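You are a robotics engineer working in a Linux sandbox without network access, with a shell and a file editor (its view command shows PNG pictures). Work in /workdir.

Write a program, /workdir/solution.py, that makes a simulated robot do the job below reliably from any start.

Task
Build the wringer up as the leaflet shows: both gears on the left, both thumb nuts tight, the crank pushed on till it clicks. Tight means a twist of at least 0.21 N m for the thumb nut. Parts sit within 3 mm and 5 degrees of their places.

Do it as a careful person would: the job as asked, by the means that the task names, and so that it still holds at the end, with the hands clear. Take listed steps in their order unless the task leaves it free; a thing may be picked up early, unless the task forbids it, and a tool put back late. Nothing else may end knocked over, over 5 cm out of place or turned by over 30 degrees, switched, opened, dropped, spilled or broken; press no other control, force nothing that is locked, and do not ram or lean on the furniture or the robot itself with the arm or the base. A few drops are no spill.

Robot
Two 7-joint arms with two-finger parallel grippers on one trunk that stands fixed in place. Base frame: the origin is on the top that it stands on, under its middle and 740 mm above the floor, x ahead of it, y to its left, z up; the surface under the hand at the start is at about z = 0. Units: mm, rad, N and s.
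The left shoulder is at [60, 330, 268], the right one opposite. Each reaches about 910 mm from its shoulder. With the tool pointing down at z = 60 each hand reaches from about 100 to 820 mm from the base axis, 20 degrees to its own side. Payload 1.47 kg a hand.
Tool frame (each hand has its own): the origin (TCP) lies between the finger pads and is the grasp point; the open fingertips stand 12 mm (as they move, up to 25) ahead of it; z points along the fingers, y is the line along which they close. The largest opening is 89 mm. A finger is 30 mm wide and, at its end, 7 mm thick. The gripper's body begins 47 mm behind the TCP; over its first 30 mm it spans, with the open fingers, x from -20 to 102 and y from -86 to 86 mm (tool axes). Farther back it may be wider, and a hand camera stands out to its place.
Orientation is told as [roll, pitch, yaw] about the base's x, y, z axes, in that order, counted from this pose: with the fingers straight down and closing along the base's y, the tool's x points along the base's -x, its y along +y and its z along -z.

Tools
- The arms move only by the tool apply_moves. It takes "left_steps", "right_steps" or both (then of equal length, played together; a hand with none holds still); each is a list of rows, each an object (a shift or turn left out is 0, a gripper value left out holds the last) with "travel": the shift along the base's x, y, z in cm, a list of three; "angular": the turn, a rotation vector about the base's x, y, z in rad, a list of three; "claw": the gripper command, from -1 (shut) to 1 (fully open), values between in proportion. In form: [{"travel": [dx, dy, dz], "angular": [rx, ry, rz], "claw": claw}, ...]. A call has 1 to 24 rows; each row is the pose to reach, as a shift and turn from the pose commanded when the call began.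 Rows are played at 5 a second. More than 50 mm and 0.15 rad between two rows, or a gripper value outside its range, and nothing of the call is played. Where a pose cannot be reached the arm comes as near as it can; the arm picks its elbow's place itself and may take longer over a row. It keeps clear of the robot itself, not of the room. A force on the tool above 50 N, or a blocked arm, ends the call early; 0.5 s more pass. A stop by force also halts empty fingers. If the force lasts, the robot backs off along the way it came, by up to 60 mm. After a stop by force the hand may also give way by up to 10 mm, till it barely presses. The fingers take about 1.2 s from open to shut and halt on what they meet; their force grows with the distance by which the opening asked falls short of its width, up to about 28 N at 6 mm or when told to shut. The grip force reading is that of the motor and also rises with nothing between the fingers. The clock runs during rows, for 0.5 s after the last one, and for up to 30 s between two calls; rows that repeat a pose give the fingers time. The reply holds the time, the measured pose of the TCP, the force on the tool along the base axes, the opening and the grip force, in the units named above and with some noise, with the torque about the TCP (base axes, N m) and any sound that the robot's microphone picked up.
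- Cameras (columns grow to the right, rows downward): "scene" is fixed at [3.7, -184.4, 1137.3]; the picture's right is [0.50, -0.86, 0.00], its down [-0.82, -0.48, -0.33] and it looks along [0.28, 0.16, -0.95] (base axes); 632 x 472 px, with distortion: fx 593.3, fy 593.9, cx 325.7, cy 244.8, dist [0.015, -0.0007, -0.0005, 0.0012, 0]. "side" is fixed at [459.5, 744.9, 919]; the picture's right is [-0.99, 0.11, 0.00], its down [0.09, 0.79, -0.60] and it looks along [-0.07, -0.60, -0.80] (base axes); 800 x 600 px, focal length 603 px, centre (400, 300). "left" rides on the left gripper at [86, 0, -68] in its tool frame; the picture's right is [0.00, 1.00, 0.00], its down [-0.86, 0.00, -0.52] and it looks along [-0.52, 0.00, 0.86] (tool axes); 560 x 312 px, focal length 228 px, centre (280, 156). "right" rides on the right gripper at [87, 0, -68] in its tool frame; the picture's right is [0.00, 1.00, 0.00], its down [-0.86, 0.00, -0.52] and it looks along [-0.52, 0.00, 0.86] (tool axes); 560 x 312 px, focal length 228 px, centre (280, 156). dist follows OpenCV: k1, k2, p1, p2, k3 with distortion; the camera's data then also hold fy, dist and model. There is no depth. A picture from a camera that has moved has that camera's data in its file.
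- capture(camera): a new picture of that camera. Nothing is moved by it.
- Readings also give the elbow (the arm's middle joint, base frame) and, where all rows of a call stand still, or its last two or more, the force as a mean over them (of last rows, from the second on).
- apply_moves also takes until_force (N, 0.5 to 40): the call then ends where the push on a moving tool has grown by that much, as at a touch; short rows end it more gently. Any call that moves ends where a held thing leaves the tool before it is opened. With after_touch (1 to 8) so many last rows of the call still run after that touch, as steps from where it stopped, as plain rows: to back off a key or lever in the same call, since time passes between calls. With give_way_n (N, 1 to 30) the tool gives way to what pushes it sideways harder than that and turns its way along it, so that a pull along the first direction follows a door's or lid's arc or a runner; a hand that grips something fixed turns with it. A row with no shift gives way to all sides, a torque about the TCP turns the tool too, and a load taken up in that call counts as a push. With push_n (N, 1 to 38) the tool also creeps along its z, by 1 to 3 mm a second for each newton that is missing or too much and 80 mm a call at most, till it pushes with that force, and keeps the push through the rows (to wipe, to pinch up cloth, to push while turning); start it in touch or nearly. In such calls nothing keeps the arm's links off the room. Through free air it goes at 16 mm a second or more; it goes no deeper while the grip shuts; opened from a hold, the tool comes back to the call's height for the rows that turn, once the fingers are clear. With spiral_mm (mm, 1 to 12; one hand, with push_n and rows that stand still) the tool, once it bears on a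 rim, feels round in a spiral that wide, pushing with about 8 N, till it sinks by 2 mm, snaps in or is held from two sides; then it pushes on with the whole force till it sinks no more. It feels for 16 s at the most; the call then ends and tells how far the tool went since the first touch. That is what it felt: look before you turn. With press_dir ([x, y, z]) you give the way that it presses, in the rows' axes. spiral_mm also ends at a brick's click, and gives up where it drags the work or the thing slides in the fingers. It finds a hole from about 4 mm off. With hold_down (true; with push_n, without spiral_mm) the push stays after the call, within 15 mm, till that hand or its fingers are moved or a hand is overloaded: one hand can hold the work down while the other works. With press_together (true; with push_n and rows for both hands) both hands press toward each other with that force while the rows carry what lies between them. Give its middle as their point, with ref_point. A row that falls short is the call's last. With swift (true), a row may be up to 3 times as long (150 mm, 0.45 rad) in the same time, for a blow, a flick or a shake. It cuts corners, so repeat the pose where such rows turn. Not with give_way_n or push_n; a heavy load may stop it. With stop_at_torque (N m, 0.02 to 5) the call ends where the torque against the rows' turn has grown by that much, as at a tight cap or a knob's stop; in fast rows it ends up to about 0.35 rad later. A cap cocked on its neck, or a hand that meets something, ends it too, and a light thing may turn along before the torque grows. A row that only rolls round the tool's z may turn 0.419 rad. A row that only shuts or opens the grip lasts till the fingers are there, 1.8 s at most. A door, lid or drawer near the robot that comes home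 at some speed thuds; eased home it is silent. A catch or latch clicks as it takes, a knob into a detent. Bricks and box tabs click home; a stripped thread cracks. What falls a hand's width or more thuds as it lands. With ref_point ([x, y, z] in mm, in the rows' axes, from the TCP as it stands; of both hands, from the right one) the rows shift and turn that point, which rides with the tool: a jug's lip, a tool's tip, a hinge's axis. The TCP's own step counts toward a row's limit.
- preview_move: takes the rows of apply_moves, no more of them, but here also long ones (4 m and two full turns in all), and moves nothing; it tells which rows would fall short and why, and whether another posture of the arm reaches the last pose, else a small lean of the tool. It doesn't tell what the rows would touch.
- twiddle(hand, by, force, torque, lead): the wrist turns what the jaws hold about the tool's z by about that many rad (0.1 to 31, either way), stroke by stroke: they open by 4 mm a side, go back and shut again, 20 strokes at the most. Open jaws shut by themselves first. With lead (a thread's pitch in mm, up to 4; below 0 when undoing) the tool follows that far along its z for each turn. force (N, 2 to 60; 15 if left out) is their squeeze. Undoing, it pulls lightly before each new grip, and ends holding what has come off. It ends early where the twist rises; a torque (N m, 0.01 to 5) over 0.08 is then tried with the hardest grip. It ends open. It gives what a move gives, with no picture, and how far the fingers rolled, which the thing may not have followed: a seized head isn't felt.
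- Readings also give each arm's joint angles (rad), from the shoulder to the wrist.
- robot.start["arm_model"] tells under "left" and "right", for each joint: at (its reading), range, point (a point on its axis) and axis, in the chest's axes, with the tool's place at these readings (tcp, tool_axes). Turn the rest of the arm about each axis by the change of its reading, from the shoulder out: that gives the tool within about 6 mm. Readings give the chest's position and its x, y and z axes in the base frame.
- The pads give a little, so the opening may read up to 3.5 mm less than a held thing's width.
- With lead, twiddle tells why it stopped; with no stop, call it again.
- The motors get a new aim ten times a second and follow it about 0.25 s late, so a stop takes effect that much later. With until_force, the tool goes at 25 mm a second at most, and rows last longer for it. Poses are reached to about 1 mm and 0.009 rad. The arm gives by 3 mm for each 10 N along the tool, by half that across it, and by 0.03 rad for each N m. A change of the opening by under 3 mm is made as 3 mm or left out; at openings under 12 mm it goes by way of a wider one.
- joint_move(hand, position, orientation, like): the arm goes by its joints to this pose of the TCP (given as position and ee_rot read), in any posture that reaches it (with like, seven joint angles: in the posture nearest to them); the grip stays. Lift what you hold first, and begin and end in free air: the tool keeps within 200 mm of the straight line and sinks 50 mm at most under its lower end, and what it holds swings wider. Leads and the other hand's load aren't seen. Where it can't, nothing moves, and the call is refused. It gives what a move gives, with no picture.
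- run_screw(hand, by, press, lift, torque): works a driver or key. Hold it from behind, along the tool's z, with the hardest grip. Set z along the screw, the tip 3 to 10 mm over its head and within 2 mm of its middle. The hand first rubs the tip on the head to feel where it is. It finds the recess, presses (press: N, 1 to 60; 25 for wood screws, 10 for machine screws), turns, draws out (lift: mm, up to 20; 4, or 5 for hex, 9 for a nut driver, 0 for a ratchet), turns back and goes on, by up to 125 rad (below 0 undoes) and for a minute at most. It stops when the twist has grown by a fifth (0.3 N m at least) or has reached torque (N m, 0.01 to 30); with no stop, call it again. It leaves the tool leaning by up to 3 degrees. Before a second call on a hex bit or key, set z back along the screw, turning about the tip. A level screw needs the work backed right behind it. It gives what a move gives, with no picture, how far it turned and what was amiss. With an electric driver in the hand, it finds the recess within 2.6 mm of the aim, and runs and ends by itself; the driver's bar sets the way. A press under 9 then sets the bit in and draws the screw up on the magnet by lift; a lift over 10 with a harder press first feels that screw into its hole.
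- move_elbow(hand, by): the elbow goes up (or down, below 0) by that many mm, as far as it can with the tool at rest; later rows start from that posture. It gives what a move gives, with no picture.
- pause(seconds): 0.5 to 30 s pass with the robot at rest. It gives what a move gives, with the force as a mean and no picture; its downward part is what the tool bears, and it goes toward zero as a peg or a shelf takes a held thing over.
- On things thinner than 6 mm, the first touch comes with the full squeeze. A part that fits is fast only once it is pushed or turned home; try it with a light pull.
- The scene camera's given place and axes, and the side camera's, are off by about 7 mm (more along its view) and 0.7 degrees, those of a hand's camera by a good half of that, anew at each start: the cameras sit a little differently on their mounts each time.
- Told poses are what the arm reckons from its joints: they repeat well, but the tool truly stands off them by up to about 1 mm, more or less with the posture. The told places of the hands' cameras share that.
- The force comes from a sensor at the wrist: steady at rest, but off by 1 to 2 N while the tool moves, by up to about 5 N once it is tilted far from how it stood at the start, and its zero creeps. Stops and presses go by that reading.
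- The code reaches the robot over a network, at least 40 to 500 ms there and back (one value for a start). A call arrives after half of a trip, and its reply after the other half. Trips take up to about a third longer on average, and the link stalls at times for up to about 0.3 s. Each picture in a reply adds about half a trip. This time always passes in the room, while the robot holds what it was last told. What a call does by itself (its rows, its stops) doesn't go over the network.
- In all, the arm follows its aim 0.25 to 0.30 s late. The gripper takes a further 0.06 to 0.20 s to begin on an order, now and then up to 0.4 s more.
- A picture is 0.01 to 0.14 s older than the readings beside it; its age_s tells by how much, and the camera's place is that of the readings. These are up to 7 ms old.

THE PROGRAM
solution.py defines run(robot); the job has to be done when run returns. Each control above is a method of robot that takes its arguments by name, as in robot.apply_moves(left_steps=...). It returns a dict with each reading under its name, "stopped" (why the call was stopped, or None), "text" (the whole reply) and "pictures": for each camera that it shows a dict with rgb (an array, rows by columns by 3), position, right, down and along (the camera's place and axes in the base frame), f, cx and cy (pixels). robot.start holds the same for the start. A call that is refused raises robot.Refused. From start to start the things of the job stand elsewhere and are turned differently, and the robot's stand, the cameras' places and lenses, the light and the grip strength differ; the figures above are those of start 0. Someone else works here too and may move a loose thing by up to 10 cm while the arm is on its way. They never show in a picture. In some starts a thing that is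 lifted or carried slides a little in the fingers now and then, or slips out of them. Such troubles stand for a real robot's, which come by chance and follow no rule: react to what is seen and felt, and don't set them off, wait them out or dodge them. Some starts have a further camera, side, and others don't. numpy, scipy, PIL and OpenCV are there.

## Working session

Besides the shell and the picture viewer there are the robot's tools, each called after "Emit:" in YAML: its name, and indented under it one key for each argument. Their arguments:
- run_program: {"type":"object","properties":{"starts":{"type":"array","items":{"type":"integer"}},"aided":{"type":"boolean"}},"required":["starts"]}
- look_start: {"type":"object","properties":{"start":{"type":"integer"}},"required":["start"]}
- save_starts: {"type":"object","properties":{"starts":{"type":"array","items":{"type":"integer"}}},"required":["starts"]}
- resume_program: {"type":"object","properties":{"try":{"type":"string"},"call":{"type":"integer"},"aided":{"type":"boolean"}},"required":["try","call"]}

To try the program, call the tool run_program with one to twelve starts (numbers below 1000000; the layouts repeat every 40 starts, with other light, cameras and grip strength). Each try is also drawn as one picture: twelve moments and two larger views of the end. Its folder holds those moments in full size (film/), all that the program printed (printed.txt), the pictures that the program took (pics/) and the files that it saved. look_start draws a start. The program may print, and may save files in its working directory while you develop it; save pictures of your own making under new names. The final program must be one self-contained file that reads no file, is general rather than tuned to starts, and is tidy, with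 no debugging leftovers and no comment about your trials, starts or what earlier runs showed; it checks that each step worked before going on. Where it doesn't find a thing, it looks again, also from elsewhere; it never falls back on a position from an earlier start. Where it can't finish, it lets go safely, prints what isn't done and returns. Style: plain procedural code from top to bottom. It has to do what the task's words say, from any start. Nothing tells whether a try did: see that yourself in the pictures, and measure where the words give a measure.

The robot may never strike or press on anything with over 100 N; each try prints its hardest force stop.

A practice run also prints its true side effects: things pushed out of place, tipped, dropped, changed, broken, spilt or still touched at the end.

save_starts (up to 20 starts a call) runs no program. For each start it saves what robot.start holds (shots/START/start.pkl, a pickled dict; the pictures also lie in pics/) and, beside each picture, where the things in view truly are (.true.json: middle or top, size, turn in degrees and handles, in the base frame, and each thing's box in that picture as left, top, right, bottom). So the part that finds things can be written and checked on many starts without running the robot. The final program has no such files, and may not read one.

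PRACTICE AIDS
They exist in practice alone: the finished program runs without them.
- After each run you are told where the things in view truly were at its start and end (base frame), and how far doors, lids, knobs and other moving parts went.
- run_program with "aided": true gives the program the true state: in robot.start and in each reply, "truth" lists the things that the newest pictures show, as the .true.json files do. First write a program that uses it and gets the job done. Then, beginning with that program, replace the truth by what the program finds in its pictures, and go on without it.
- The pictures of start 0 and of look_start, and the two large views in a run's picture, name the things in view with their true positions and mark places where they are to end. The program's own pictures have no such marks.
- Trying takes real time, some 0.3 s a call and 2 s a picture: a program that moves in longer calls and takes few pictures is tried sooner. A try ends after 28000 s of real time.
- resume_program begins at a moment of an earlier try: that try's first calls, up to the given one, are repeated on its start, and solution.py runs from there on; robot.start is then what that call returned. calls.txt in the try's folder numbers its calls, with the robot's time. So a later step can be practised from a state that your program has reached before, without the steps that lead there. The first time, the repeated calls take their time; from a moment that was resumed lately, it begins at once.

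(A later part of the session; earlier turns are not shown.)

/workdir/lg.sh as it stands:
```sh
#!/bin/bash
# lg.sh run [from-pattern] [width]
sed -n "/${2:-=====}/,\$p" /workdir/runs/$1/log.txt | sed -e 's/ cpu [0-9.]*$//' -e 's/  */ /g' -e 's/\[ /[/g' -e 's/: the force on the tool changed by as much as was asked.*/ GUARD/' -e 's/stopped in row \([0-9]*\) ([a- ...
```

Emit:
run_program:
  starts: [51,54,55,57,58,59,65,69,71,72,73,76]

```text
start 51: the program ran to its end; ended at 1841 s after 742 calls; force stops 0; side effects: none; picture: runs/021_start51/film.png
truly, at the start (base frame, mm): drip pan middle [415.0, -274.0, 10.0], turned -87.0 degrees; bearing fork middle [134.0, -158.0, 25.0], turned 16.0 degrees; bearing fork middle [173.0, -65.0, 25.0], turned -144.0 degrees; driven roller middle [249.0, 361.0, 30.0], turned -180.0 degrees; top roller middle [323.0, 369.0, 30.0], turned -180.0 degrees; pressure block middle [121.0, -227.0, 11.0], turned 9.0 degrees; pressure block middle [350.0, -412.0, 11.0], turned 153.0 degrees; pressure spring middle [442.0, 88.0, 9.0], turned 72.0 degrees; pressure spring middle [128.0, 33.0, 9.0], turned -77.0 degrees; top bar middle [531.0, -292.0, 17.0], turned -97.0 degrees; feed board middle [393.0, 347.0, 16.0], turned -91.0 degrees; feed board middle [486.0, 367.0, 16.0], turned -93.0 degrees; thumb nut middle [284.0, -258.0, 7.0], turned -108.0 degrees; thumb nut middle [269.0, -367.0, 7.0], turned -72.0 degrees; crank handle middle [582.0, 379.0, 12.0], turned 4.0 degrees; leaflet middle [644.0, 101.0, 133.0], turned -87.0 degrees
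truly, at the end (base frame, mm): drip pan middle [340.0, 51.0, 20.0], turned -90.0 degrees; bearing fork middle [340.0, -60.0, 101.0], turned 90.0 degrees; bearing fork middle [340.0, 160.0, 101.0], turned -90.0 degrees; driven roller middle [340.0, 46.0, 88.0], turned -180.0 degrees; top roller middle [341.0, 53.0, 124.0], turned 0.0 degrees; pressure block middle [340.0, -60.0, 141.0], turned 90.0 degrees; pressure block middle [339.0, 160.0, 141.0], turned 90.0 degrees; pressure spring middle [337.0, 160.0, 150.0], turned 103.0 degrees; pressure spring middle [338.0, -59.0, 150.0], turned -137.0 degrees; top bar middle [341.0, 51.0, 166.0], turned -90.0 degrees; feed board middle [282.0, 50.0, 92.0], turned -90.0 degrees; feed board middle [397.0, 50.0, 92.0], turned -90.0 degrees; thumb nut middle [360.0, 160.0, 178.0], turned 70.0 degrees; thumb nut middle [360.0, -60.0, 178.0], turned 120.0 degrees; crank handle middle [280.0, 250.0, 34.0], turned -1.0 degrees; leaflet middle [644.0, 101.0, 133.0], turned -87.0 degrees
far feed board: the feed board left the left hand
far feed board: the feed board left the right hand
crank: no clear way for the left arm
crank: no clear way for the left arm
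crank: no clear way for the left arm
crank: no clear way for the left arm
crank: no clear way for the left arm
crank: no clear way for the left arm
crank: no clear way for the left arm
crank: no clear way for the left arm
crank: no clear way for the left arm
crank: no clear way for the left arm
crank: no clear way for the left arm
crank: no clear way for the left arm
crank: no clear way for the left arm
crank: no clear way for the left arm
crank: no clear way for the left arm
crank: no clear way for the left arm
Giving up: the crank could not be fitted. Not done: crank.

start 54: the program ran to its end; ended at 1813 s after 785 calls; force stops 0; side effects: none; picture: runs/021_start54/film.png
truly, at the start (base frame, mm): drip pan middle [368.0, -274.0, 10.0], turned -89.0 degrees; bearing fork middle [459.0, -23.0, 25.0], turned 54.0 degrees; bearing fork middle [213.0, -125.0, 25.0], turned 91.0 degrees; driven roller middle [249.0, 361.0, 30.0], turned -180.0 degrees; top roller middle [323.0, 369.0, 30.0], turned -180.0 degrees; pressure block middle [475.0, -82.0, 11.0], turned 106.0 degrees; pressure block middle [229.0, -404.0, 11.0], turned -26.0 degrees; pressure spring middle [190.0, -313.0, 9.0], turned 69.0 degrees; pressure spring middle [260.0, -122.0, 9.0], turned 102.0 degrees; top bar middle [530.0, -285.0, 17.0], turned -90.0 degrees; feed board middle [403.0, 368.0, 16.0], turned -87.0 degrees; feed board middle [482.0, 375.0, 16.0], turned -90.0 degrees; thumb nut middle [457.0, -374.0, 7.0], turned 49.0 degrees; thumb nut middle [281.0, -331.0, 7.0], turned 177.0 degrees; crank handle middle [620.0, 383.0, 12.0], turned 13.0 degrees; leaflet middle [633.0, 105.0, 133.0], turned -93.0 degrees
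truly, at the end (base frame, mm): drip pan middle [340.0, 50.0, 20.0], turned -90.0 degrees; bearing fork middle [340.0, 160.0, 101.0], turned 90.0 degrees; bearing fork middle [340.0, -60.0, 101.0], turned 90.0 degrees; driven roller middle [341.0, 45.0, 88.0], turned -180.0 degrees; top roller middle [340.0, 54.0, 124.0], turned 0.0 degrees; pressure block middle [339.0, 160.0, 141.0], turned 90.0 degrees; pressure block middle [340.0, -60.0, 141.0], turned -90.0 degrees; pressure spring middle [339.0, -60.0, 151.0], turned 67.0 degrees; pressure spring middle [339.0, 159.0, 151.0], turned 156.0 degrees; top bar middle [340.0, 51.0, 166.0], turned -90.0 degrees; feed board middle [398.0, 50.0, 92.0], turned -90.0 degrees; feed board middle [282.0, 50.0, 92.0], turned -90.0 degrees; thumb nut middle [360.0, 160.0, 178.0], turned -80.0 degrees; thumb nut middle [360.0, -60.0, 178.0], turned 14.0 degrees; crank handle middle [341.0, -112.0, 54.0], turned 179.0 degrees; milk hopper middle [445.0, 745.0, 34.0], turned -90.0 degrees

start 55: the program ran to its end; ended at 1640 s after 763 calls; force stops 0; side effects: none; picture: runs/021_start55/film.png
truly, at the start (base frame, mm): drip pan middle [457.0, -44.0, 10.0], turned -98.0 degrees; bearing fork middle [116.0, -33.0, 25.0], turned 84.0 degrees; bearing fork middle [386.0, -267.0, 25.0], turned 146.0 degrees; driven roller middle [249.0, 361.0, 30.0], turned -180.0 degrees; top roller middle [323.0, 369.0, 30.0], turned -180.0 degrees; pressure block middle [317.0, -162.0, 11.0], turned 116.0 degrees; pressure block middle [168.0, -193.0, 11.0], turned 97.0 degrees; pressure spring middle [240.0, 117.0, 9.0], turned -8.0 degrees; pressure spring middle [601.0, -355.0, 9.0], turned -66.0 degrees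; top bar middle [531.0, -284.0, 17.0], turned -90.0 degrees; feed board middle [404.0, 371.0, 16.0], turned -86.0 degrees; feed board middle [482.0, 375.0, 16.0], turned -90.0 degrees; thumb nut middle [293.0, -246.0, 7.0], turned 103.0 degrees; thumb nut middle [254.0, -332.0, 7.0], turned 142.0 degrees; crank handle middle [605.0, 418.0, 12.0], turned 2.0 degrees; leaflet middle [634.0, 87.0, 133.0], turned -87.0 degrees
truly, at the end (base frame, mm): drip pan middle [340.0, 50.0, 20.0], turned -90.0 degrees; bearing fork middle [340.0, -61.0, 101.0], turned 90.0 degrees; bearing fork middle [340.0, 160.0, 101.0], turned -90.0 degrees; driven roller middle [340.0, 45.0, 88.0], turned 180.0 degrees; top roller middle [340.0, 53.0, 124.0], turned 0.0 degrees; pressure block middle [340.0, 160.0, 141.0], turned 90.0 degrees; pressure block middle [340.0, -60.0, 141.0], turned 90.0 degrees; pressure spring middle [240.0, 117.0, 9.0], turned -8.0 degrees; pressure spring middle [338.0, 161.0, 150.0], turned -67.0 degrees; top bar middle [531.0, -284.0, 17.0], turned -90.0 degrees; feed board middle [404.0, 371.0, 16.0], turned -86.0 degrees; feed board middle [482.0, 375.0, 16.0], turned -90.0 degrees; thumb nut middle [293.0, -246.0, 7.0], turned 103.0 degrees; thumb nut middle [254.0, -332.0, 7.0], turned 142.0 degrees; crank handle middle [605.0, 418.0, 12.0], turned 2.0 degrees; milk hopper middle [445.0, 745.0, 34.0], turned -90.0 degrees
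right spring: the pressure spring does not lie as it was seen
right spring: the pressure spring does not lie as it was seen
right spring: the pressure spring does not lie as it was seen
right spring: the pressure spring does not lie as it was seen
right spring: the pressure spring does not lie as it was seen
right spring: the pressure spring does not lie as it was seen
right spring: the pressure spring does not lie as it was seen
right spring: the pressure spring does not lie as it was seen
right spring: the pressure spring does not lie as it was seen
right spring: the pressure spring does not lie as it was seen
right spring: the pressure spring does not lie as it was seen
right spring: the pressure spring does not lie as it was seen
right spring: the pressure spring does not lie as it was seen
right spring: the pressure spring does not lie as it was seen
right spring: the pressure spring does not lie as it was seen
right spring: the pressure spring does not lie as it was seen
Giving up: the right spring could not be fitted. Not done: right spring, top bar, left thumb nut, right thumb nut, near feed board, far feed board, crank.

start 57: the program ran to its end; ended at 2435 s after 949 calls; force stops 0; side effects: none; picture: runs/021_start57/film.png
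truly, at the start (base frame, mm): drip pan middle [399.0, -332.0, 10.0], turned -87.0 degrees; bearing fork middle [171.0, 19.0, 25.0], turned 98.0 degrees; bearing fork middle [189.0, -201.0, 25.0], turned -121.0 degrees; driven roller middle [249.0, 361.0, 30.0], turned -180.0 degrees; top roller middle [323.0, 369.0, 30.0], turned -180.0 degrees; pressure block middle [402.0, -116.0, 11.0], turned -110.0 degrees; pressure block middle [128.0, -97.0, 11.0], turned -32.0 degrees; pressure spring middle [442.0, -166.0, 9.0], turned 170.0 degrees; pressure spring middle [166.0, -337.0, 9.0], turned -84.0 degrees; top bar middle [536.0, -288.0, 17.0], turned -90.0 degrees; feed board middle [389.0, 366.0, 16.0], turned -84.0 degrees; feed board middle [482.0, 379.0, 16.0], turned -91.0 degrees; thumb nut middle [291.0, -255.0, 7.0], turned 27.0 degrees; thumb nut middle [210.0, -362.0, 7.0], turned 4.0 degrees; crank handle middle [635.0, 366.0, 12.0], turned -15.0 degrees; leaflet middle [636.0, 64.0, 133.0], turned -88.0 degrees
truly, at the end (base frame, mm): drip pan middle [340.0, 51.0, 20.0], turned -90.0 degrees; bearing fork middle [340.0, -60.0, 101.0], turned 90.0 degrees; bearing fork middle [340.0, 160.0, 101.0], turned -90.0 degrees; driven roller middle [339.0, 46.0, 88.0], turned 180.0 degrees; top roller middle [341.0, 53.0, 124.0], turned 0.0 degrees; pressure block middle [340.0, -59.0, 141.0], turned -90.0 degrees; pressure block middle [339.0, 160.0, 141.0], turned 90.0 degrees; pressure spring middle [338.0, 160.0, 150.0], turned 169.0 degrees; pressure spring middle [338.0, -59.0, 150.0], turned -84.0 degrees; top bar middle [340.0, 51.0, 166.0], turned -90.0 degrees; feed board middle [282.0, 51.0, 92.0], turned -90.0 degrees; feed board middle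 [397.0, 50.0, 92.0], turned -90.0 degrees; thumb nut middle [360.0, 160.0, 178.0], turned -159.0 degrees; thumb nut middle [360.0, -60.0, 178.0], turned -145.0 degrees; crank handle middle [245.0, 218.0, 34.0], turned -4.0 degrees; leaflet middle [636.0, 64.0, 133.0], turned -88.0 degrees
crank: no clear way for the left arm
crank: no clear way for the left arm
crank: no clear way for the left arm
crank: no clear way for the left arm
crank: no clear way for the left arm
crank: no clear way for the left arm
crank: no clear way for the left arm
crank: no clear way for the left arm
crank: no clear way for the left arm
crank: no clear way for the left arm
crank: no clear way for the left arm
crank: no clear way for the left arm
crank: no clear way for the left arm
crank: no clear way for the left arm
crank: no clear way for the left arm
crank: no clear way for the left arm
Giving up: the crank could not be fitted. Not done: crank.

start 58: the program ran to its end; ended at 2253 s after 946 calls; force stops 0; side effects: none; picture: runs/021_start58/film.png
truly, at the start (base frame, mm): drip pan middle [420.0, -258.0, 10.0], turned -107.0 degrees; bearing fork middle [317.0, -160.0, 25.0], turned 145.0 degrees; bearing fork middle [163.0, -179.0, 25.0], turned 129.0 degrees; driven roller middle [249.0, 361.0, 30.0], turned -180.0 degrees; top roller middle [323.0, 369.0, 30.0], turned -180.0 degrees; pressure block middle [299.0, -346.0, 11.0], turned 87.0 degrees; pressure block middle [233.0, -173.0, 11.0], turned -58.0 degrees; pressure spring middle [473.0, 70.0, 9.0], turned -28.0 degrees; pressure spring middle [204.0, -232.0, 9.0], turned 111.0 degrees; top bar middle [535.0, -278.0, 17.0], turned -91.0 degrees; feed board middle [408.0, 377.0,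 16.0], turned -86.0 degrees; feed board middle [500.0, 375.0, 16.0], turned -96.0 degrees; thumb nut middle [199.0, -280.0, 7.0], turned -26.0 degrees; thumb nut middle [470.0, -402.0, 7.0], turned 109.0 degrees; crank handle middle [646.0, 374.0, 12.0], turned -1.0 degrees; leaflet middle [649.0, 70.0, 133.0], turned -90.0 degrees
truly, at the end (base frame, mm): drip pan middle [340.0, 51.0, 20.0], turned -90.0 degrees; bearing fork middle [340.0, -60.0, 101.0], turned -90.0 degrees; bearing fork middle [339.0, 160.0, 101.0], turned 90.0 degrees; driven roller middle [340.0, 45.0, 88.0], turned -180.0 degrees; top roller middle [340.0, 53.0, 124.0], turned 0.0 degrees; pressure block middle [340.0, -60.0, 141.0], turned 90.0 degrees; pressure block middle [339.0, 160.0, 141.0], turned -90.0 degrees; pressure spring middle [338.0, 159.0, 151.0], turned 12.0 degrees; pressure spring middle [339.0, -61.0, 151.0], turned 142.0 degrees; top bar middle [340.0, 51.0, 166.0], turned -90.0 degrees; feed board middle [282.0, 50.0, 92.0], turned -90.0 degrees; feed board middle [398.0, 50.0, 92.0], turned -90.0 degrees; thumb nut middle [360.0, -60.0, 178.0], turned 139.0 degrees; thumb nut middle [360.0, 160.0, 178.0], turned 4.0 degrees; crank handle middle [340.0, -112.0, 54.0], turned 180.0 degrees; milk hopper middle [445.0, 745.0, 34.0], turned -90.0 degrees
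left bearing fork: the bearing fork left the left hand
crank: the crank left the right hand
crank: no clear way for the right arm

start 59: the program ran to its end; ended at 1675 s after 777 calls; force stops 0; side effects: none; picture: runs/021_start59/film.png
truly, at the start (base frame, mm): drip pan middle [408.0, -314.0, 10.0], turned -78.0 degrees; bearing fork middle [281.0, -255.0, 25.0], turned 11.0 degrees; bearing fork middle [240.0, -348.0, 25.0], turned -124.0 degrees; driven roller middle [249.0, 311.0, 30.0], turned -180.0 degrees; top roller middle [323.0, 319.0, 30.0], turned -180.0 degrees; pressure block middle [194.0, -51.0, 11.0], turned 110.0 degrees; pressure block middle [121.0, -118.0, 11.0], turned 150.0 degrees; pressure spring middle [660.0, -260.0, 9.0], turned 122.0 degrees; pressure spring middle [442.0, -82.0, 9.0], turned 172.0 degrees; top bar middle [530.0, -335.0, 17.0], turned -90.0 degrees; feed board middle [404.0, 316.0, 16.0], turned -85.0 degrees; feed board middle [477.0, 318.0, 16.0], turned -93.0 degrees; thumb nut middle [256.0, -430.0, 7.0], turned 164.0 degrees; thumb nut middle [300.0, -382.0, 7.0], turned 90.0 degrees; crank handle middle [606.0, 362.0, 12.0], turned 23.0 degrees; leaflet middle [636.0, 63.0, 133.0], turned -91.0 degrees
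truly, at the end (base frame, mm): drip pan middle [340.0, 0.0, 20.0], turned -90.0 degrees; bearing fork middle [340.0, 109.0, 101.0], turned 90.0 degrees; bearing fork middle [340.0, -111.0, 101.0], turned -90.0 degrees; driven roller middle [341.0, -5.0, 88.0], turned -180.0 degrees; top roller middle [340.0, 3.0, 124.0], turned -180.0 degrees; pressure block middle [340.0, 109.0, 141.0], turned 90.0 degrees; pressure block middle [340.0, -111.0, 141.0], turned -90.0 degrees; pressure spring middle [338.0, 109.0, 150.0], turned 116.0 degrees; pressure spring middle [339.0, -111.0, 150.0], turned 143.0 degrees; top bar middle [340.0, 1.0, 166.0], turned -90.0 degrees; feed board middle [282.0, 0.0, 92.0], turned -90.0 degrees; feed board middle [397.0, 0.0, 92.0], turned -90.0 degrees; thumb nut middle [360.0, -110.0, 178.0], turned 21.0 degrees; thumb nut middle [360.0, 110.0, 178.0], turned -15.0 degrees; crank handle middle [342.0, -162.0, 54.0], turned 1.0 degrees; milk hopper middle [445.0, 695.0, 34.0], turned -90.0 degrees

start 65: the program ran to its end; ended at 2306 s after 1083 calls; force stops 0; side effects: none; picture: runs/021_start65/film.png
truly, at the start (base frame, mm): drip pan middle [387.0, -582.0, 10.0], turned -91.0 degrees; bearing fork middle [229.0, -340.0, 25.0], turned 122.0 degrees; bearing fork middle [354.0, -450.0, 25.0], turned 125.0 degrees; driven roller middle [249.0, 61.0, 30.0], turned -180.0 degrees; top roller middle [323.0, 69.0, 30.0], turned -180.0 degrees; pressure block middle [189.0, -511.0, 11.0], turned -120.0 degrees; pressure block middle [129.0, -625.0, 11.0], turned -41.0 degrees; pressure spring middle [481.0, -332.0, 9.0], turned 67.0 degrees; pressure spring middle [238.0, -389.0, 9.0], turned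 44.0 degrees; top bar middle [530.0, -585.0, 17.0], turned -90.0 degrees; feed board middle [399.0, 76.0, 16.0], turned -93.0 degrees; feed board middle [481.0, 79.0, 16.0], turned -88.0 degrees; thumb nut middle [183.0, -571.0, 7.0], turned -80.0 degrees; thumb nut middle [267.0, -646.0, 7.0], turned 32.0 degrees; crank handle middle [617.0, 75.0, 12.0], turned -16.0 degrees
truly, at the end (base frame, mm): drip pan middle [340.0, -250.0, 20.0], turned -90.0 degrees; bearing fork middle [340.0, -140.0, 101.0], turned 90.0 degrees; bearing fork middle [340.0, -360.0, 101.0], turned 90.0 degrees; driven roller middle [340.0, -255.0, 88.0], turned 0.0 degrees; top roller middle [340.0, -247.0, 124.0], turned 180.0 degrees; pressure block middle [340.0, -360.0, 141.0], turned -90.0 degrees; pressure spring middle [338.0, -139.0, 150.0], turned 67.0 degrees; pressure spring middle [338.0, -360.0, 150.0], turned 133.0 degrees; top bar middle [340.0, -250.0, 166.0], turned -90.0 degrees; feed board middle [399.0, 76.0, 16.0], turned -93.0 degrees; feed board middle [481.0, 79.0, 16.0], turned -88.0 degrees; thumb nut middle [537.0, -305.0, 7.0], turned -109.0 degrees; thumb nut middle [360.0, -140.0, 178.0], turned -38.0 degrees; crank handle middle [617.0, 75.0, 12.0], turned -16.0 degrees; cream spout middle [448.0, 622.0, 24.0], turned -20.0 degrees; skim spout middle [280.0, 595.0, 22.0], turned -90.0 degrees
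right bearing fork: the bearing fork left the right hand
right bearing fork: no clear way for the right arm
right thumb nut: the thumb nut left the right hand
right thumb nut: the thumb nut left the right hand
right thumb nut: the right thumb nut is not in its place
right thumb nut: no way was found to bring the right thumb nut to its place
right thumb nut: the thumb nut left the right hand
right thumb nut: the right thumb nut is not in its place
right thumb nut: no way was found to bring the right thumb nut to its place
right thumb nut: no way was found to bring the right thumb nut to its place
right thumb nut: no way was found to bring the right thumb nut to its place
right thumb nut: no way was found to bring the right thumb nut to its place
right thumb nut: no way was found to bring the right thumb nut to its place
right thumb nut: no way was found to bring the right thumb nut to its place
right thumb nut: no way was found to bring the right thumb nut to its place
right thumb nut: no way was found to bring the right thumb nut to its place
right thumb nut: no way was found to bring the right thumb nut to its place
right thumb nut: no way was found to bring the right thumb nut to its place
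Giving up: the right thumb nut could not be fitted. Not done: right thumb nut, near feed board, far feed board, crank.

start 69: the program ran to its end; ended at 1923 s after 900 calls; force stops 0; side effects: none; picture: runs/021_start69/film.png
truly, at the start (base frame, mm): drip pan middle [405.0, -332.0, 10.0], turned -89.0 degrees; bearing fork middle [389.0, -104.0, 25.0], turned 127.0 degrees; bearing fork middle [86.0, -189.0, 25.0], turned -97.0 degrees; driven roller middle [249.0, 361.0, 30.0], turned -180.0 degrees; top roller middle [323.0, 369.0, 30.0], turned -180.0 degrees; pressure block middle [233.0, -24.0, 11.0], turned 138.0 degrees; pressure block middle [176.0, -227.0, 11.0], turned -135.0 degrees; pressure spring middle [170.0, -135.0, 9.0], turned 82.0 degrees; pressure spring middle [464.0, -33.0, 9.0], turned 4.0 degrees; top bar middle [530.0, -285.0, 17.0], turned -90.0 degrees; feed board middle [401.0, 376.0, 16.0], turned -98.0 degrees; feed board middle [496.0, 339.0, 16.0], turned -92.0 degrees; thumb nut middle [217.0, -306.0, 7.0], turned -79.0 degrees; thumb nut middle [244.0, -380.0, 7.0], turned -148.0 degrees; crank handle middle [634.0, 379.0, 12.0], turned 19.0 degrees; leaflet middle [646.0, 66.0, 133.0], turned -90.0 degrees
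truly, at the end (base frame, mm): drip pan middle [340.0, 51.0, 20.0], turned -90.0 degrees; bearing fork middle [341.0, -60.0, 101.0], turned 90.0 degrees; bearing fork middle [340.0, 160.0, 101.0], turned -90.0 degrees; driven roller middle [341.0, 45.0, 88.0], turned -180.0 degrees; top roller middle [341.0, 54.0, 124.0], turned -180.0 degrees; pressure block middle [340.0, -60.0, 141.0], turned 90.0 degrees; pressure block middle [339.0, 160.0, 141.0], turned -90.0 degrees; pressure spring middle [339.0, -60.0, 150.0], turned 143.0 degrees; pressure spring middle [339.0, 159.0, 150.0], turned 33.0 degrees; top bar middle [340.0, 51.0, 166.0], turned -90.0 degrees; feed board middle [397.0, 50.0, 92.0], turned -90.0 degrees; feed board middle [282.0, 51.0, 92.0], turned -90.0 degrees; thumb nut middle [360.0, 160.0, 178.0], turned -159.0 degrees; thumb nut middle [360.0, -60.0, 178.0], turned 142.0 degrees; crank handle middle [342.0, -111.0, 54.0], turned 1.0 degrees; milk hopper middle [445.0, 745.0, 34.0], turned -90.0 degrees
solution.py:2068: RuntimeWarning: invalid value encountered in arccos
  _wrap('pick_up', lambda r, m, p, plan: f'{p.kind.name} {plan.hand} sup {p.support:.2f} moved {(p.pose - m)[:3, 3]} width {p.width} cost {plan.cost:.1f} lean {np.degrees(np.arccos(-plan.path[0][2, 2])):.0f}', lambda p, plan: p.pose)
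crank: the crank left the left hand

start 71: the program ran to its end; ended at 3137 s after 1467 calls; force stops 0; side effects: none; picture: runs/021_start71/film.png
truly, at the start (base frame, mm): drip pan middle [383.0, -309.0, 10.0], turned 77.0 degrees; bearing fork middle [162.0, 59.0, 25.0], turned 33.0 degrees; bearing fork middle [182.0, -193.0, 25.0], turned -37.0 degrees; driven roller middle [249.0, 361.0, 30.0], turned -180.0 degrees; top roller middle [323.0, 369.0, 30.0], turned -180.0 degrees; pressure block middle [298.0, -121.0, 11.0], turned 4.0 degrees; pressure block middle [403.0, -109.0, 11.0], turned 22.0 degrees; pressure spring middle [460.0, -54.0, 9.0], turned 55.0 degrees; pressure spring middle [227.0, 25.0, 9.0], turned 15.0 degrees; top bar middle [530.0, -285.0, 17.0], turned -90.0 degrees; feed board middle [390.0, 369.0, 16.0], turned -93.0 degrees; feed board middle [477.0, 374.0, 16.0], turned -95.0 degrees; thumb nut middle [297.0, -177.0, 7.0], turned 16.0 degrees; thumb nut middle [288.0, -325.0, 7.0], turned 163.0 degrees; crank handle middle [579.0, 400.0, 12.0], turned 6.0 degrees; leaflet middle [647.0, 101.0, 133.0], turned -91.0 degrees
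truly, at the end (base frame, mm): drip pan middle [341.0, 51.0, 20.0], turned 90.0 degrees; bearing fork middle [340.0, -60.0, 101.0], turned -90.0 degrees; bearing fork middle [340.0, 160.0, 101.0], turned -90.0 degrees; driven roller middle [340.0, 45.0, 88.0], turned -180.0 degrees; top roller middle [341.0, 54.0, 124.0], turned 180.0 degrees; pressure block middle [340.0, 160.0, 141.0], turned 90.0 degrees; pressure block middle [340.0, -60.0, 141.0], turned 90.0 degrees; pressure spring middle [338.0, 160.0, 151.0], turned 85.0 degrees; pressure spring middle [340.0, 125.0, 22.0], turned -70.0 degrees; top bar middle [530.0, -285.0, 17.0], turned -90.0 degrees; feed board middle [390.0, 369.0, 16.0], turned -93.0 degrees; feed board middle [477.0, 374.0, 16.0], turned -95.0 degrees; thumb nut middle [297.0, -177.0, 7.0], turned 16.0 degrees; thumb nut middle [288.0, -325.0, 7.0], turned 163.0 degrees; crank handle middle [579.0, 400.0, 12.0], turned 6.0 degrees; milk hopper middle [445.0, 745.0, 34.0], turned -90.0 degrees
drip pan: the drip pan does not lie as it was seen
left bearing fork: the bearing fork left the right hand
right bearing fork: the bearing fork left the right hand
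right bearing fork: the bearing fork left the right hand
solution.py:2068: RuntimeWarning: invalid value encountered in arccos
  _wrap('pick_up', lambda r, m, p, plan: f'{p.kind.name} {plan.hand} sup {p.support:.2f} moved {(p.pose - m)[:3, 3]} width {p.width} cost {plan.cost:.1f} lean {np.degrees(np.arccos(-plan.path[0][2, 2])):.0f}', lambda p, plan: p.pose)
right spring: the pressure spring left the right hand
right spring: no way was found to bring the right spring to its place
right spring: no way was found to bring the right spring to its place
right spring: no way was found to bring the right spring to its place
right spring: no way was found to bring the right spring to its place
right spring: no way was found to bring the right spring to its place
right spring: no way was found to bring the right spring to its place
right spring: no way was found to bring the right spring to its place
right spring: no way was found to bring the right spring to its place
right spring: no way was found to bring the right spring to its place
right spring: no way was found to bring the right spring to its place
right spring: no way was found to bring the right spring to its place
right spring: no way was found to bring the right spring to its place
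right spring: no way was found to bring the right spring to its place
right spring: no way was found to bring the right spring to its place
right spring: no way was found to bring the right spring to its place
Giving up: the right spring could not be fitted. Not done: right spring, top bar, left thumb nut, right thumb nut, near feed board, far feed board, crank.

start 72: the program ran to its end; ended at 1388 s after 630 calls; force stops 0; side effects: none; picture: runs/021_start72/film.png
truly, at the start (base frame, mm): drip pan middle [395.0, -564.0, 10.0], turned 92.0 degrees; bearing fork middle [210.0, -238.0, 25.0], turned 117.0 degrees; bearing fork middle [205.0, -487.0, 25.0], turned -175.0 degrees; driven roller middle [249.0, 61.0, 30.0], turned -180.0 degrees; top roller middle [323.0, 69.0, 30.0], turned -180.0 degrees; pressure block middle [337.0, -423.0, 11.0], turned -24.0 degrees; pressure block middle [92.0, -653.0, 11.0], turned -112.0 degrees; pressure spring middle [586.0, -566.0, 9.0], turned 95.0 degrees; pressure spring middle [252.0, -395.0, 9.0], turned -53.0 degrees; top bar middle [530.0, -585.0, 17.0], turned -90.0 degrees; feed board middle [408.0, 75.0, 16.0], turned -90.0 degrees; feed board middle [482.0, 75.0, 16.0], turned -90.0 degrees; thumb nut middle [270.0, -523.0, 7.0], turned 156.0 degrees; thumb nut middle [308.0, -709.0, 7.0], turned 54.0 degrees; crank handle middle [577.0, 74.0, 12.0], turned -31.0 degrees
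truly, at the end (base frame, mm): drip pan middle [341.0, -251.0, 20.0], turned 90.0 degrees; bearing fork middle [340.0, -140.0, 101.0], turned 90.0 degrees; bearing fork middle [340.0, -360.0, 101.0], turned -90.0 degrees; driven roller middle [340.0, -254.0, 88.0], turned 0.0 degrees; top roller middle [341.0, -246.0, 124.0], turned 180.0 degrees; pressure block middle [340.0, -360.0, 141.0], turned 90.0 degrees; pressure block middle [340.0, -139.0, 141.0], turned -90.0 degrees; pressure spring middle [586.0, -566.0, 9.0], turned 95.0 degrees; pressure spring middle [252.0, -395.0, 9.0], turned -53.0 degrees; top bar middle [530.0, -585.0, 17.0], turned -90.0 degrees; feed board middle [408.0, 75.0, 16.0], turned -90.0 degrees; feed board middle [482.0, 75.0, 16.0], turned -90.0 degrees; thumb nut middle [270.0, -523.0, 7.0], turned 156.0 degrees; thumb nut middle [308.0, -709.0, 7.0], turned 54.0 degrees; crank handle middle [577.0, 74.0, 12.0], turned -31.0 degrees; cream spout middle [448.0, 622.0, 24.0], turned -20.0 degrees
left spring: the pressure spring was not found
left spring: the pressure spring was not found
Giving up: the left spring could not be fitted. Not done: left spring, right spring, top bar, left thumb nut, right thumb nut, near feed board, far feed board, crank.

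start 73: the program ran to its end; ended at 1853 s after 830 calls; force stops 0; side effects: none; picture: runs/021_start73/film.png
truly, at the start (base frame, mm): drip pan middle [350.0, -412.0, 10.0], turned 175.0 degrees; bearing fork middle [219.0, 16.0, 25.0], turned 117.0 degrees; bearing fork middle [144.0, -97.0, 25.0], turned 11.0 degrees; driven roller middle [249.0, 261.0, 30.0], turned -180.0 degrees; top roller middle [323.0, 269.0, 30.0], turned -180.0 degrees; pressure block middle [224.0, -256.0, 11.0], turned -160.0 degrees; pressure block middle [324.0, -301.0, 11.0], turned -141.0 degrees; pressure spring middle [462.0, -99.0, 9.0], turned 43.0 degrees; pressure spring middle [340.0, -225.0, 9.0], turned -10.0 degrees; top bar middle [530.0, -395.0, 17.0], turned -92.0 degrees; feed board middle [394.0, 316.0, 16.0], turned -92.0 degrees; feed board middle [504.0, 285.0, 16.0], turned -86.0 degrees; thumb nut middle [200.0, -324.0, 7.0], turned -32.0 degrees; thumb nut middle [119.0, -419.0, 7.0], turned -179.0 degrees; crank handle middle [618.0, 270.0, 12.0], turned -22.0 degrees; leaflet middle [649.0, -30.0, 133.0], turned -90.0 degrees
truly, at the end (base frame, mm): drip pan middle [340.0, -50.0, 20.0], turned -90.0 degrees; bearing fork middle [340.0, -160.0, 101.0], turned 90.0 degrees; driven roller middle [340.0, -55.0, 88.0], turned -180.0 degrees; top roller middle [340.0, -46.0, 124.0], turned -180.0 degrees; pressure block middle [340.0, 59.0, 141.0], turned -90.0 degrees; pressure block middle [340.0, -161.0, 141.0], turned -90.0 degrees; pressure spring middle [339.0, 60.0, 150.0], turned 43.0 degrees; pressure spring middle [339.0, -161.0, 150.0], turned 23.0 degrees; top bar middle [340.0, -49.0, 166.0], turned -90.0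 degrees; feed board middle [398.0, -50.0, 92.0], turned -90.0 degrees; feed board middle [283.0, -50.0, 92.0], turned -90.0 degrees; thumb nut middle [360.0, 60.0, 178.0], turned -124.0 degrees; thumb nut middle [360.0, -160.0, 180.0], turned 10.0 degrees; crank handle middle [342.0, -212.0, 54.0], turned 1.0 degrees; milk hopper middle [445.0, 645.0, 34.0], turned -90.0 degrees; float chamber middle [275.0, 625.0, 18.0], turned -90.0 degrees
right pressure block: the pressure block does not lie as it was seen
The right thumb nut did not take its torque.

start 76: the program ran to its end; ended at 1655 s after 613 calls; force stops 0; side effects: none; picture: runs/021_start76/film.png
truly, at the start (base frame, mm): drip pan middle [309.0, -152.0, 10.0], turned 97.0 degrees; bearing fork middle [45.0, -153.0, 25.0], turned -115.0 degrees; bearing fork middle [165.0, -277.0, 25.0], turned -144.0 degrees; driven roller middle [249.0, 411.0, 30.0], turned -180.0 degrees; top roller middle [323.0, 419.0, 30.0], turned -180.0 degrees; pressure block middle [189.0, 43.0, 11.0], turned -171.0 degrees; pressure block middle [74.0, -212.0, 11.0], turned -172.0 degrees; pressure spring middle [205.0, 106.0, 9.0], turned 32.0 degrees; pressure spring middle [125.0, -89.0, 9.0], turned 121.0 degrees; top bar middle [530.0, -235.0, 17.0], turned -90.0 degrees; feed board middle [386.0, 453.0, 16.0], turned -87.0 degrees; feed board middle [482.0, 425.0, 16.0], turned -90.0 degrees; thumb nut middle [165.0, -221.0, 7.0], turned -54.0 degrees; thumb nut middle [441.0, -231.0, 7.0], turned -100.0 degrees; crank handle middle [648.0, 434.0, 12.0], turned -25.0 degrees; leaflet middle [621.0, 119.0, 133.0], turned -90.0 degrees
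truly, at the end (base frame, mm): drip pan middle [341.0, 100.0, 20.0], turned 90.0 degrees; bearing fork middle [340.0, 210.0, 101.0], turned -90.0 degrees; bearing fork middle [340.0, -10.0, 101.0], turned -90.0 degrees; driven roller middle [340.0, 95.0, 88.0], turned 0.0 degrees; top roller middle [341.0, 104.0, 124.0], turned 0.0 degrees; pressure block middle [339.0, 210.0, 141.0], turned 90.0 degrees; pressure block middle [340.0, -10.0, 141.0], turned -90.0 degrees; pressure spring middle [339.0, -10.0, 151.0], turned -22.0 degrees; pressure spring middle [338.0, 209.0, 150.0], turned -150.0 degrees; top bar middle [340.0, 100.0, 166.0], turned -90.0 degrees; feed board middle [386.0, 453.0, 16.0], turned -87.0 degrees; feed board middle [482.0, 425.0, 16.0], turned -90.0 degrees; thumb nut middle [360.0, -10.0, 178.0], turned -175.0 degrees; thumb nut middle [360.0, 210.0, 178.0], turned -81.0 degrees; crank handle middle [648.0, 434.0, 12.0], turned -25.0 degrees; milk hopper middle [445.0, 795.0, 34.0], turned -90.0 degrees
near feed board: no clear way for the right arm
near feed board: no clear way for the right arm
near feed board: no clear way for the right arm
near feed board: no clear way for the right arm
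near feed board: no clear way for the right arm
near feed board: no clear way for the right arm
near feed board: no clear way for the right arm
near feed board: no clear way for the right arm
near feed board: no clear way for the right arm
near feed board: no clear way for the right arm
near feed board: no clear way for the right arm
near feed board: no clear way for the right arm
near feed board: no clear way for the right arm
near feed board: no clear way for the right arm
near feed board: no clear way for the right arm
near feed board: no clear way for the right arm
Giving up: the near feed board could not be fitted. Not done: near feed board, far feed board, crank.
```

```bash
cd /workdir; ./lg.sh 021_start51 "===== crank" 260 | head -40; echo ....; ./lg.sh 021_start57 "===== crank" 260 | head -40
```

```text
[667 1529] ===== crank
[667 1529] plan_relay True
[675 1549] examine 0.91 [-0.1 0.1 -0. ]
[680 1556] pick_up crank left sup 0.91 moved [-0.4 -0.4 -0. ] width 24.1 cost 0.7 lean 20
[684 1563] am left [576.7, 391.0, 30.8] [0.2, -0.5, 0.4] 24.1 | row 6 GUARD
[691 1575] identify 1 views at [594.5 425.6 0. ]: crank 0.90 [594.5 425.1 12. ] up [1. -0. -0.]
[694 1580] identify 2 views at [594.5 425.6 0. ]: crank 0.91 [594.4 425. 12. ] up [1. -0. 0.]
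[694 1580] put_down crank at [577.3 390.8 30.8]
[694 1580] plan_relay True
[701 1596] examine 0.81 [0.2 0. -0. ]
[706 1603] pick_up crank left sup 0.81 moved [0.6 0.7 -0. ] width 24.1 cost 1.1 lean 20
[706 1603] route none
[711 1618] am left [314.5, 268.4, 58.1] [0.1, -0.9, -0.7] 24.1 | row 7 GUARD
[718 1629] identify 1 views at [279.9 249.8 0. ]: crank 0.64 [278.2 250.2 34.8] up [0. -1. -0.]
[722 1637] identify 2 views at [279.9 249.8 0. ]: crank 0.92 [280.2 250.3 34.6] up [-0. -1. 0.]
[722 1637] put_down crank at [314.7 269.4 57.6]
[723 1640] route none
[723 1640] route none
[723 1640] route none
[723 1640] route none
[723 1640] route none
[723 1640] route none
[723 1640] route none
[723 1640] route none
[723 1640] route none
[723 1640] PRINT crank: no clear way for the left arm
[723 1640] ===== crank
[724 1648] route none
[724 1648] route none
[724 1648] route none
[724 1648] route none
[724 1648] route none
[724 1648] route none
[724 1648] route none
[724 1648] route none
[724 1648] route none
[724 1648] PRINT crank: no clear way for the left arm
[724 1648] ===== crank
[725 1663] route none
[725 1663] route none
....
[654 1593] ===== crank
[654 1593] plan_relay True
[662 1610] examine 0.91 [-0.1 -0.1 -0. ]
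[667 1618] pick_up crank left sup 0.91 moved [-1. 0.8 0. ] width 23.9 cost 0.7 lean 20
[671 1627] am left [583.2, 392.3, 31.2] [-0.3, 0.1, 0.3] 23.9 | row 6 GUARD
[678 1640] identify 1 views at [595.3 355.3 0. ]: crank 0.63 [593.4 354.7 11.9] up [1. -0. 0.]
[681 1646] identify 2 views at [595.3 355.3 0. ]: crank 0.86 [592.4 353.5 12.7] up [1. 0.1 -0.1]
[681 1646] put_down crank at [583. 392. 30.8]
[681 1646] plan_relay True
[688 1670] examine 0.66 [-0.6 -1.2 -0.1]
[693 1678] pick_up crank left sup 0.66 moved [0.7 1.9 -0.2] width 23.9 cost 0.6 lean 20
[697 1688] am left [281.4, 234.6, 56.8] [-0.7, 0.7, -0.4] 23.9 | row 6 GUARD
[703 1700] identify 1 views at [245.5 215.3 0. ]: crank 0.63 [243.1 213.7 34.8] up [0. -1. 0.]
[707 1707] identify 2 views at [245.5 215.3 0. ]: crank 0.93 [244.4 214. 34.7] up [0. -1. 0.]
[707 1707] put_down crank at [280.8 233.8 55.5]
[714 1718] examine 0.90 [0.2 0. 0.1]
[719 1727] pick_up crank right sup 0.90 moved [0.8 0.5 -0. ] width 23.6 cost 1.1 lean 28
[719 1727] route none
[719 1727] route none
[719 1727] route none
[719 1727] route none
[719 1727] route none
[719 1727] route none
[719 1727] route none
[719 1727] route none
[719 1727] route none
[719 1727] route none
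[719 1727] route none
[719 1727] PRINT crank: no clear way for the left arm
[722 1738] am right [201.8, 214.0, 33.9] [0.3, 0.7, 0.4] 23.6 | row 6 GUARD
[730 1754] identify 1 views at [246. 214.9 0. ]: crank 0.59 [243.7 213.6 34.8] up [0. -1. -0.]
[733 1760] identify 2 views at [246. 214.9 0. ]: crank 0.76 [244.5 214.2 34.7] up [0. -1. 0.]
[733 1760] put_down crank at [200.2 213.1 33.6]
[733 1760] ===== crank
[740 1777] examine 0.90 [0.1 -0. 0.1]
[745 1785] pick_up crank right sup 0.90 moved [1.1 0.5 -0. ] width 23.9 cost 1.1 lean 28
[745 1785] route none
[745 1785] route none
[745 1785] route none
[745 1785] route none
```

```bash
cd /workdir; ./lg.sh 021_start76 "===== right thumb" 300 | head -50; echo ....; ./lg.sh 021_start55 "===== right spring" 200 | head -24
```

```text
[556 1248] ===== right thumb nut
[565 1266] examine 0.90 [-0. 0.3 0. ]
[570 1274] pick_up thumb nut left sup 0.90 moved [-0.1 -0.1 -0. ] width 26.4 cost 0.2 lean 0
[571 1276] route none
[571 1276] route none
[571 1276] route none
[571 1276] route none
[576 1312] post_watcher ['right', 'left'] cam [120. 286. 313.]
[579 1313] mg 2 sup 0.83 change [0. -0.4 -0.6 0. 0.3 -0. ] at [19.7 -110.5 213.2 -0. 0.2 120. ] 
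[584 1319] mg 2 sup 0.79 change [0. 0.1 -0.1 -0. 0.2 -0. ] at [20.5 -109.4 187.7 -0.7 0. 119.9] 
[586 1322] insert at [19.7 -109.3 180.3 0.2 0. 119.9] F [1.0, -0.4, -1.0]
[587 1322] twiddle left [360.3, -9.6, 205.9] [1.0, -0.5, -0.5] 40.8 | fingers rolled: 18.151 / strokes: 7
[588 1386] twiddle left [359.5, -9.2, 203.2] [0.8, -0.6, -0.6] 41.2 | fingers rolled: 15.708 / strokes: 6
[589 1449] twiddle left [360.0, -9.4, 201.9] [1.0, -0.6, -0.6] 41.2 | fingers rolled: 6.318 / strokes: 5 / stopped: the twist at the wrist rose to the torque asked for
[589 1495] tighten True
[595 1500] inspect [0. -0. 0.5 -0.3 0.4 0. ] sup 0.78 
[595 1500] ===== near feed board
[596 1503] route none
[596 1503] route none
[596 1503] route none
[596 1503] route none
[596 1503] route none
[596 1503] route none
[596 1503] route none
[596 1503] route none
[596 1503] route none
[596 1503] PRINT near feed board: no clear way for the right arm
[596 1503] ===== near feed board
[597 1513] route none
[597 1513] route none
[597 1513] route none
[597 1513] route none
[597 1513] route none
[597 1513] route none
[597 1513] route none
[597 1513] route none
[597 1513] route none
[597 1513] PRINT near feed board: no clear way for the right arm
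[597 1513] ===== near feed board
[598 1522] route none
[598 1522] route none
[598 1522] route none
[598 1522] route none
[598 1522] route none
[598 1522] route none
[598 1522] route none
[598 1522] route none
[598 1522] route none
[598 1522] PRINT near feed board: no clear way for the right arm
[598 1522] ===== near feed board
....
[415 936] ===== right spring
[423 953] examine 0.00 [0. 0. 0.]
[423 953] PRINT right spring: the pressure spring does not lie as it was seen
[425 957] ===== right spring
[430 969] route none
[430 969] route none
[436 990] identify 1 views at [240. 117.3 0. ]: pressure spring 0.93 [240.7 118. 9. ] up [0. 0. 1.]
[440 999] identify 2 views at [240. 117.3 0. ]: pressure spring 0.97 [240.7 117.9 9.1] up [-0. 0. 1.]
[440 999] find_again pressure spring
[448 1016] examine 0.00 [0. 0. 0.]
[448 1016] PRINT right spring: the pressure spring does not lie as it was seen
[450 1019] ===== right spring
[458 1034] identify 1 views at [240. 117.3 0. ]: pressure spring 0.93 [240.7 117.9 9. ] up [0. 0. 1.]
[462 1043] identify 2 views at [240. 117.3 0. ]: pressure spring 0.97 [240.8 117.9 9.1] up [-0. 0. 1.]
[462 1043] find_again pressure spring
[470 1060] examine 0.00 [0. 0. 0.]
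[470 1060] PRINT right spring: the pressure spring does not lie as it was seen
[472 1064] ===== right spring
[480 1080] identify 1 views at [240. 117.3 0. ]: pressure spring 0.93 [240.8 118.1 9. ] up [0. 0. 1.]
[484 1089] identify 2 views at [240. 117.3 0. ]: pressure spring 0.97 [240.8 117.9 9.1] up [-0. 0. 1.]
[484 1089] find_again pressure spring
[492 1105] examine 0.00 [0. 0. 0.]
[492 1105] PRINT right spring: the pressure spring does not lie as it was seen
[494 1109] ===== right spring
```

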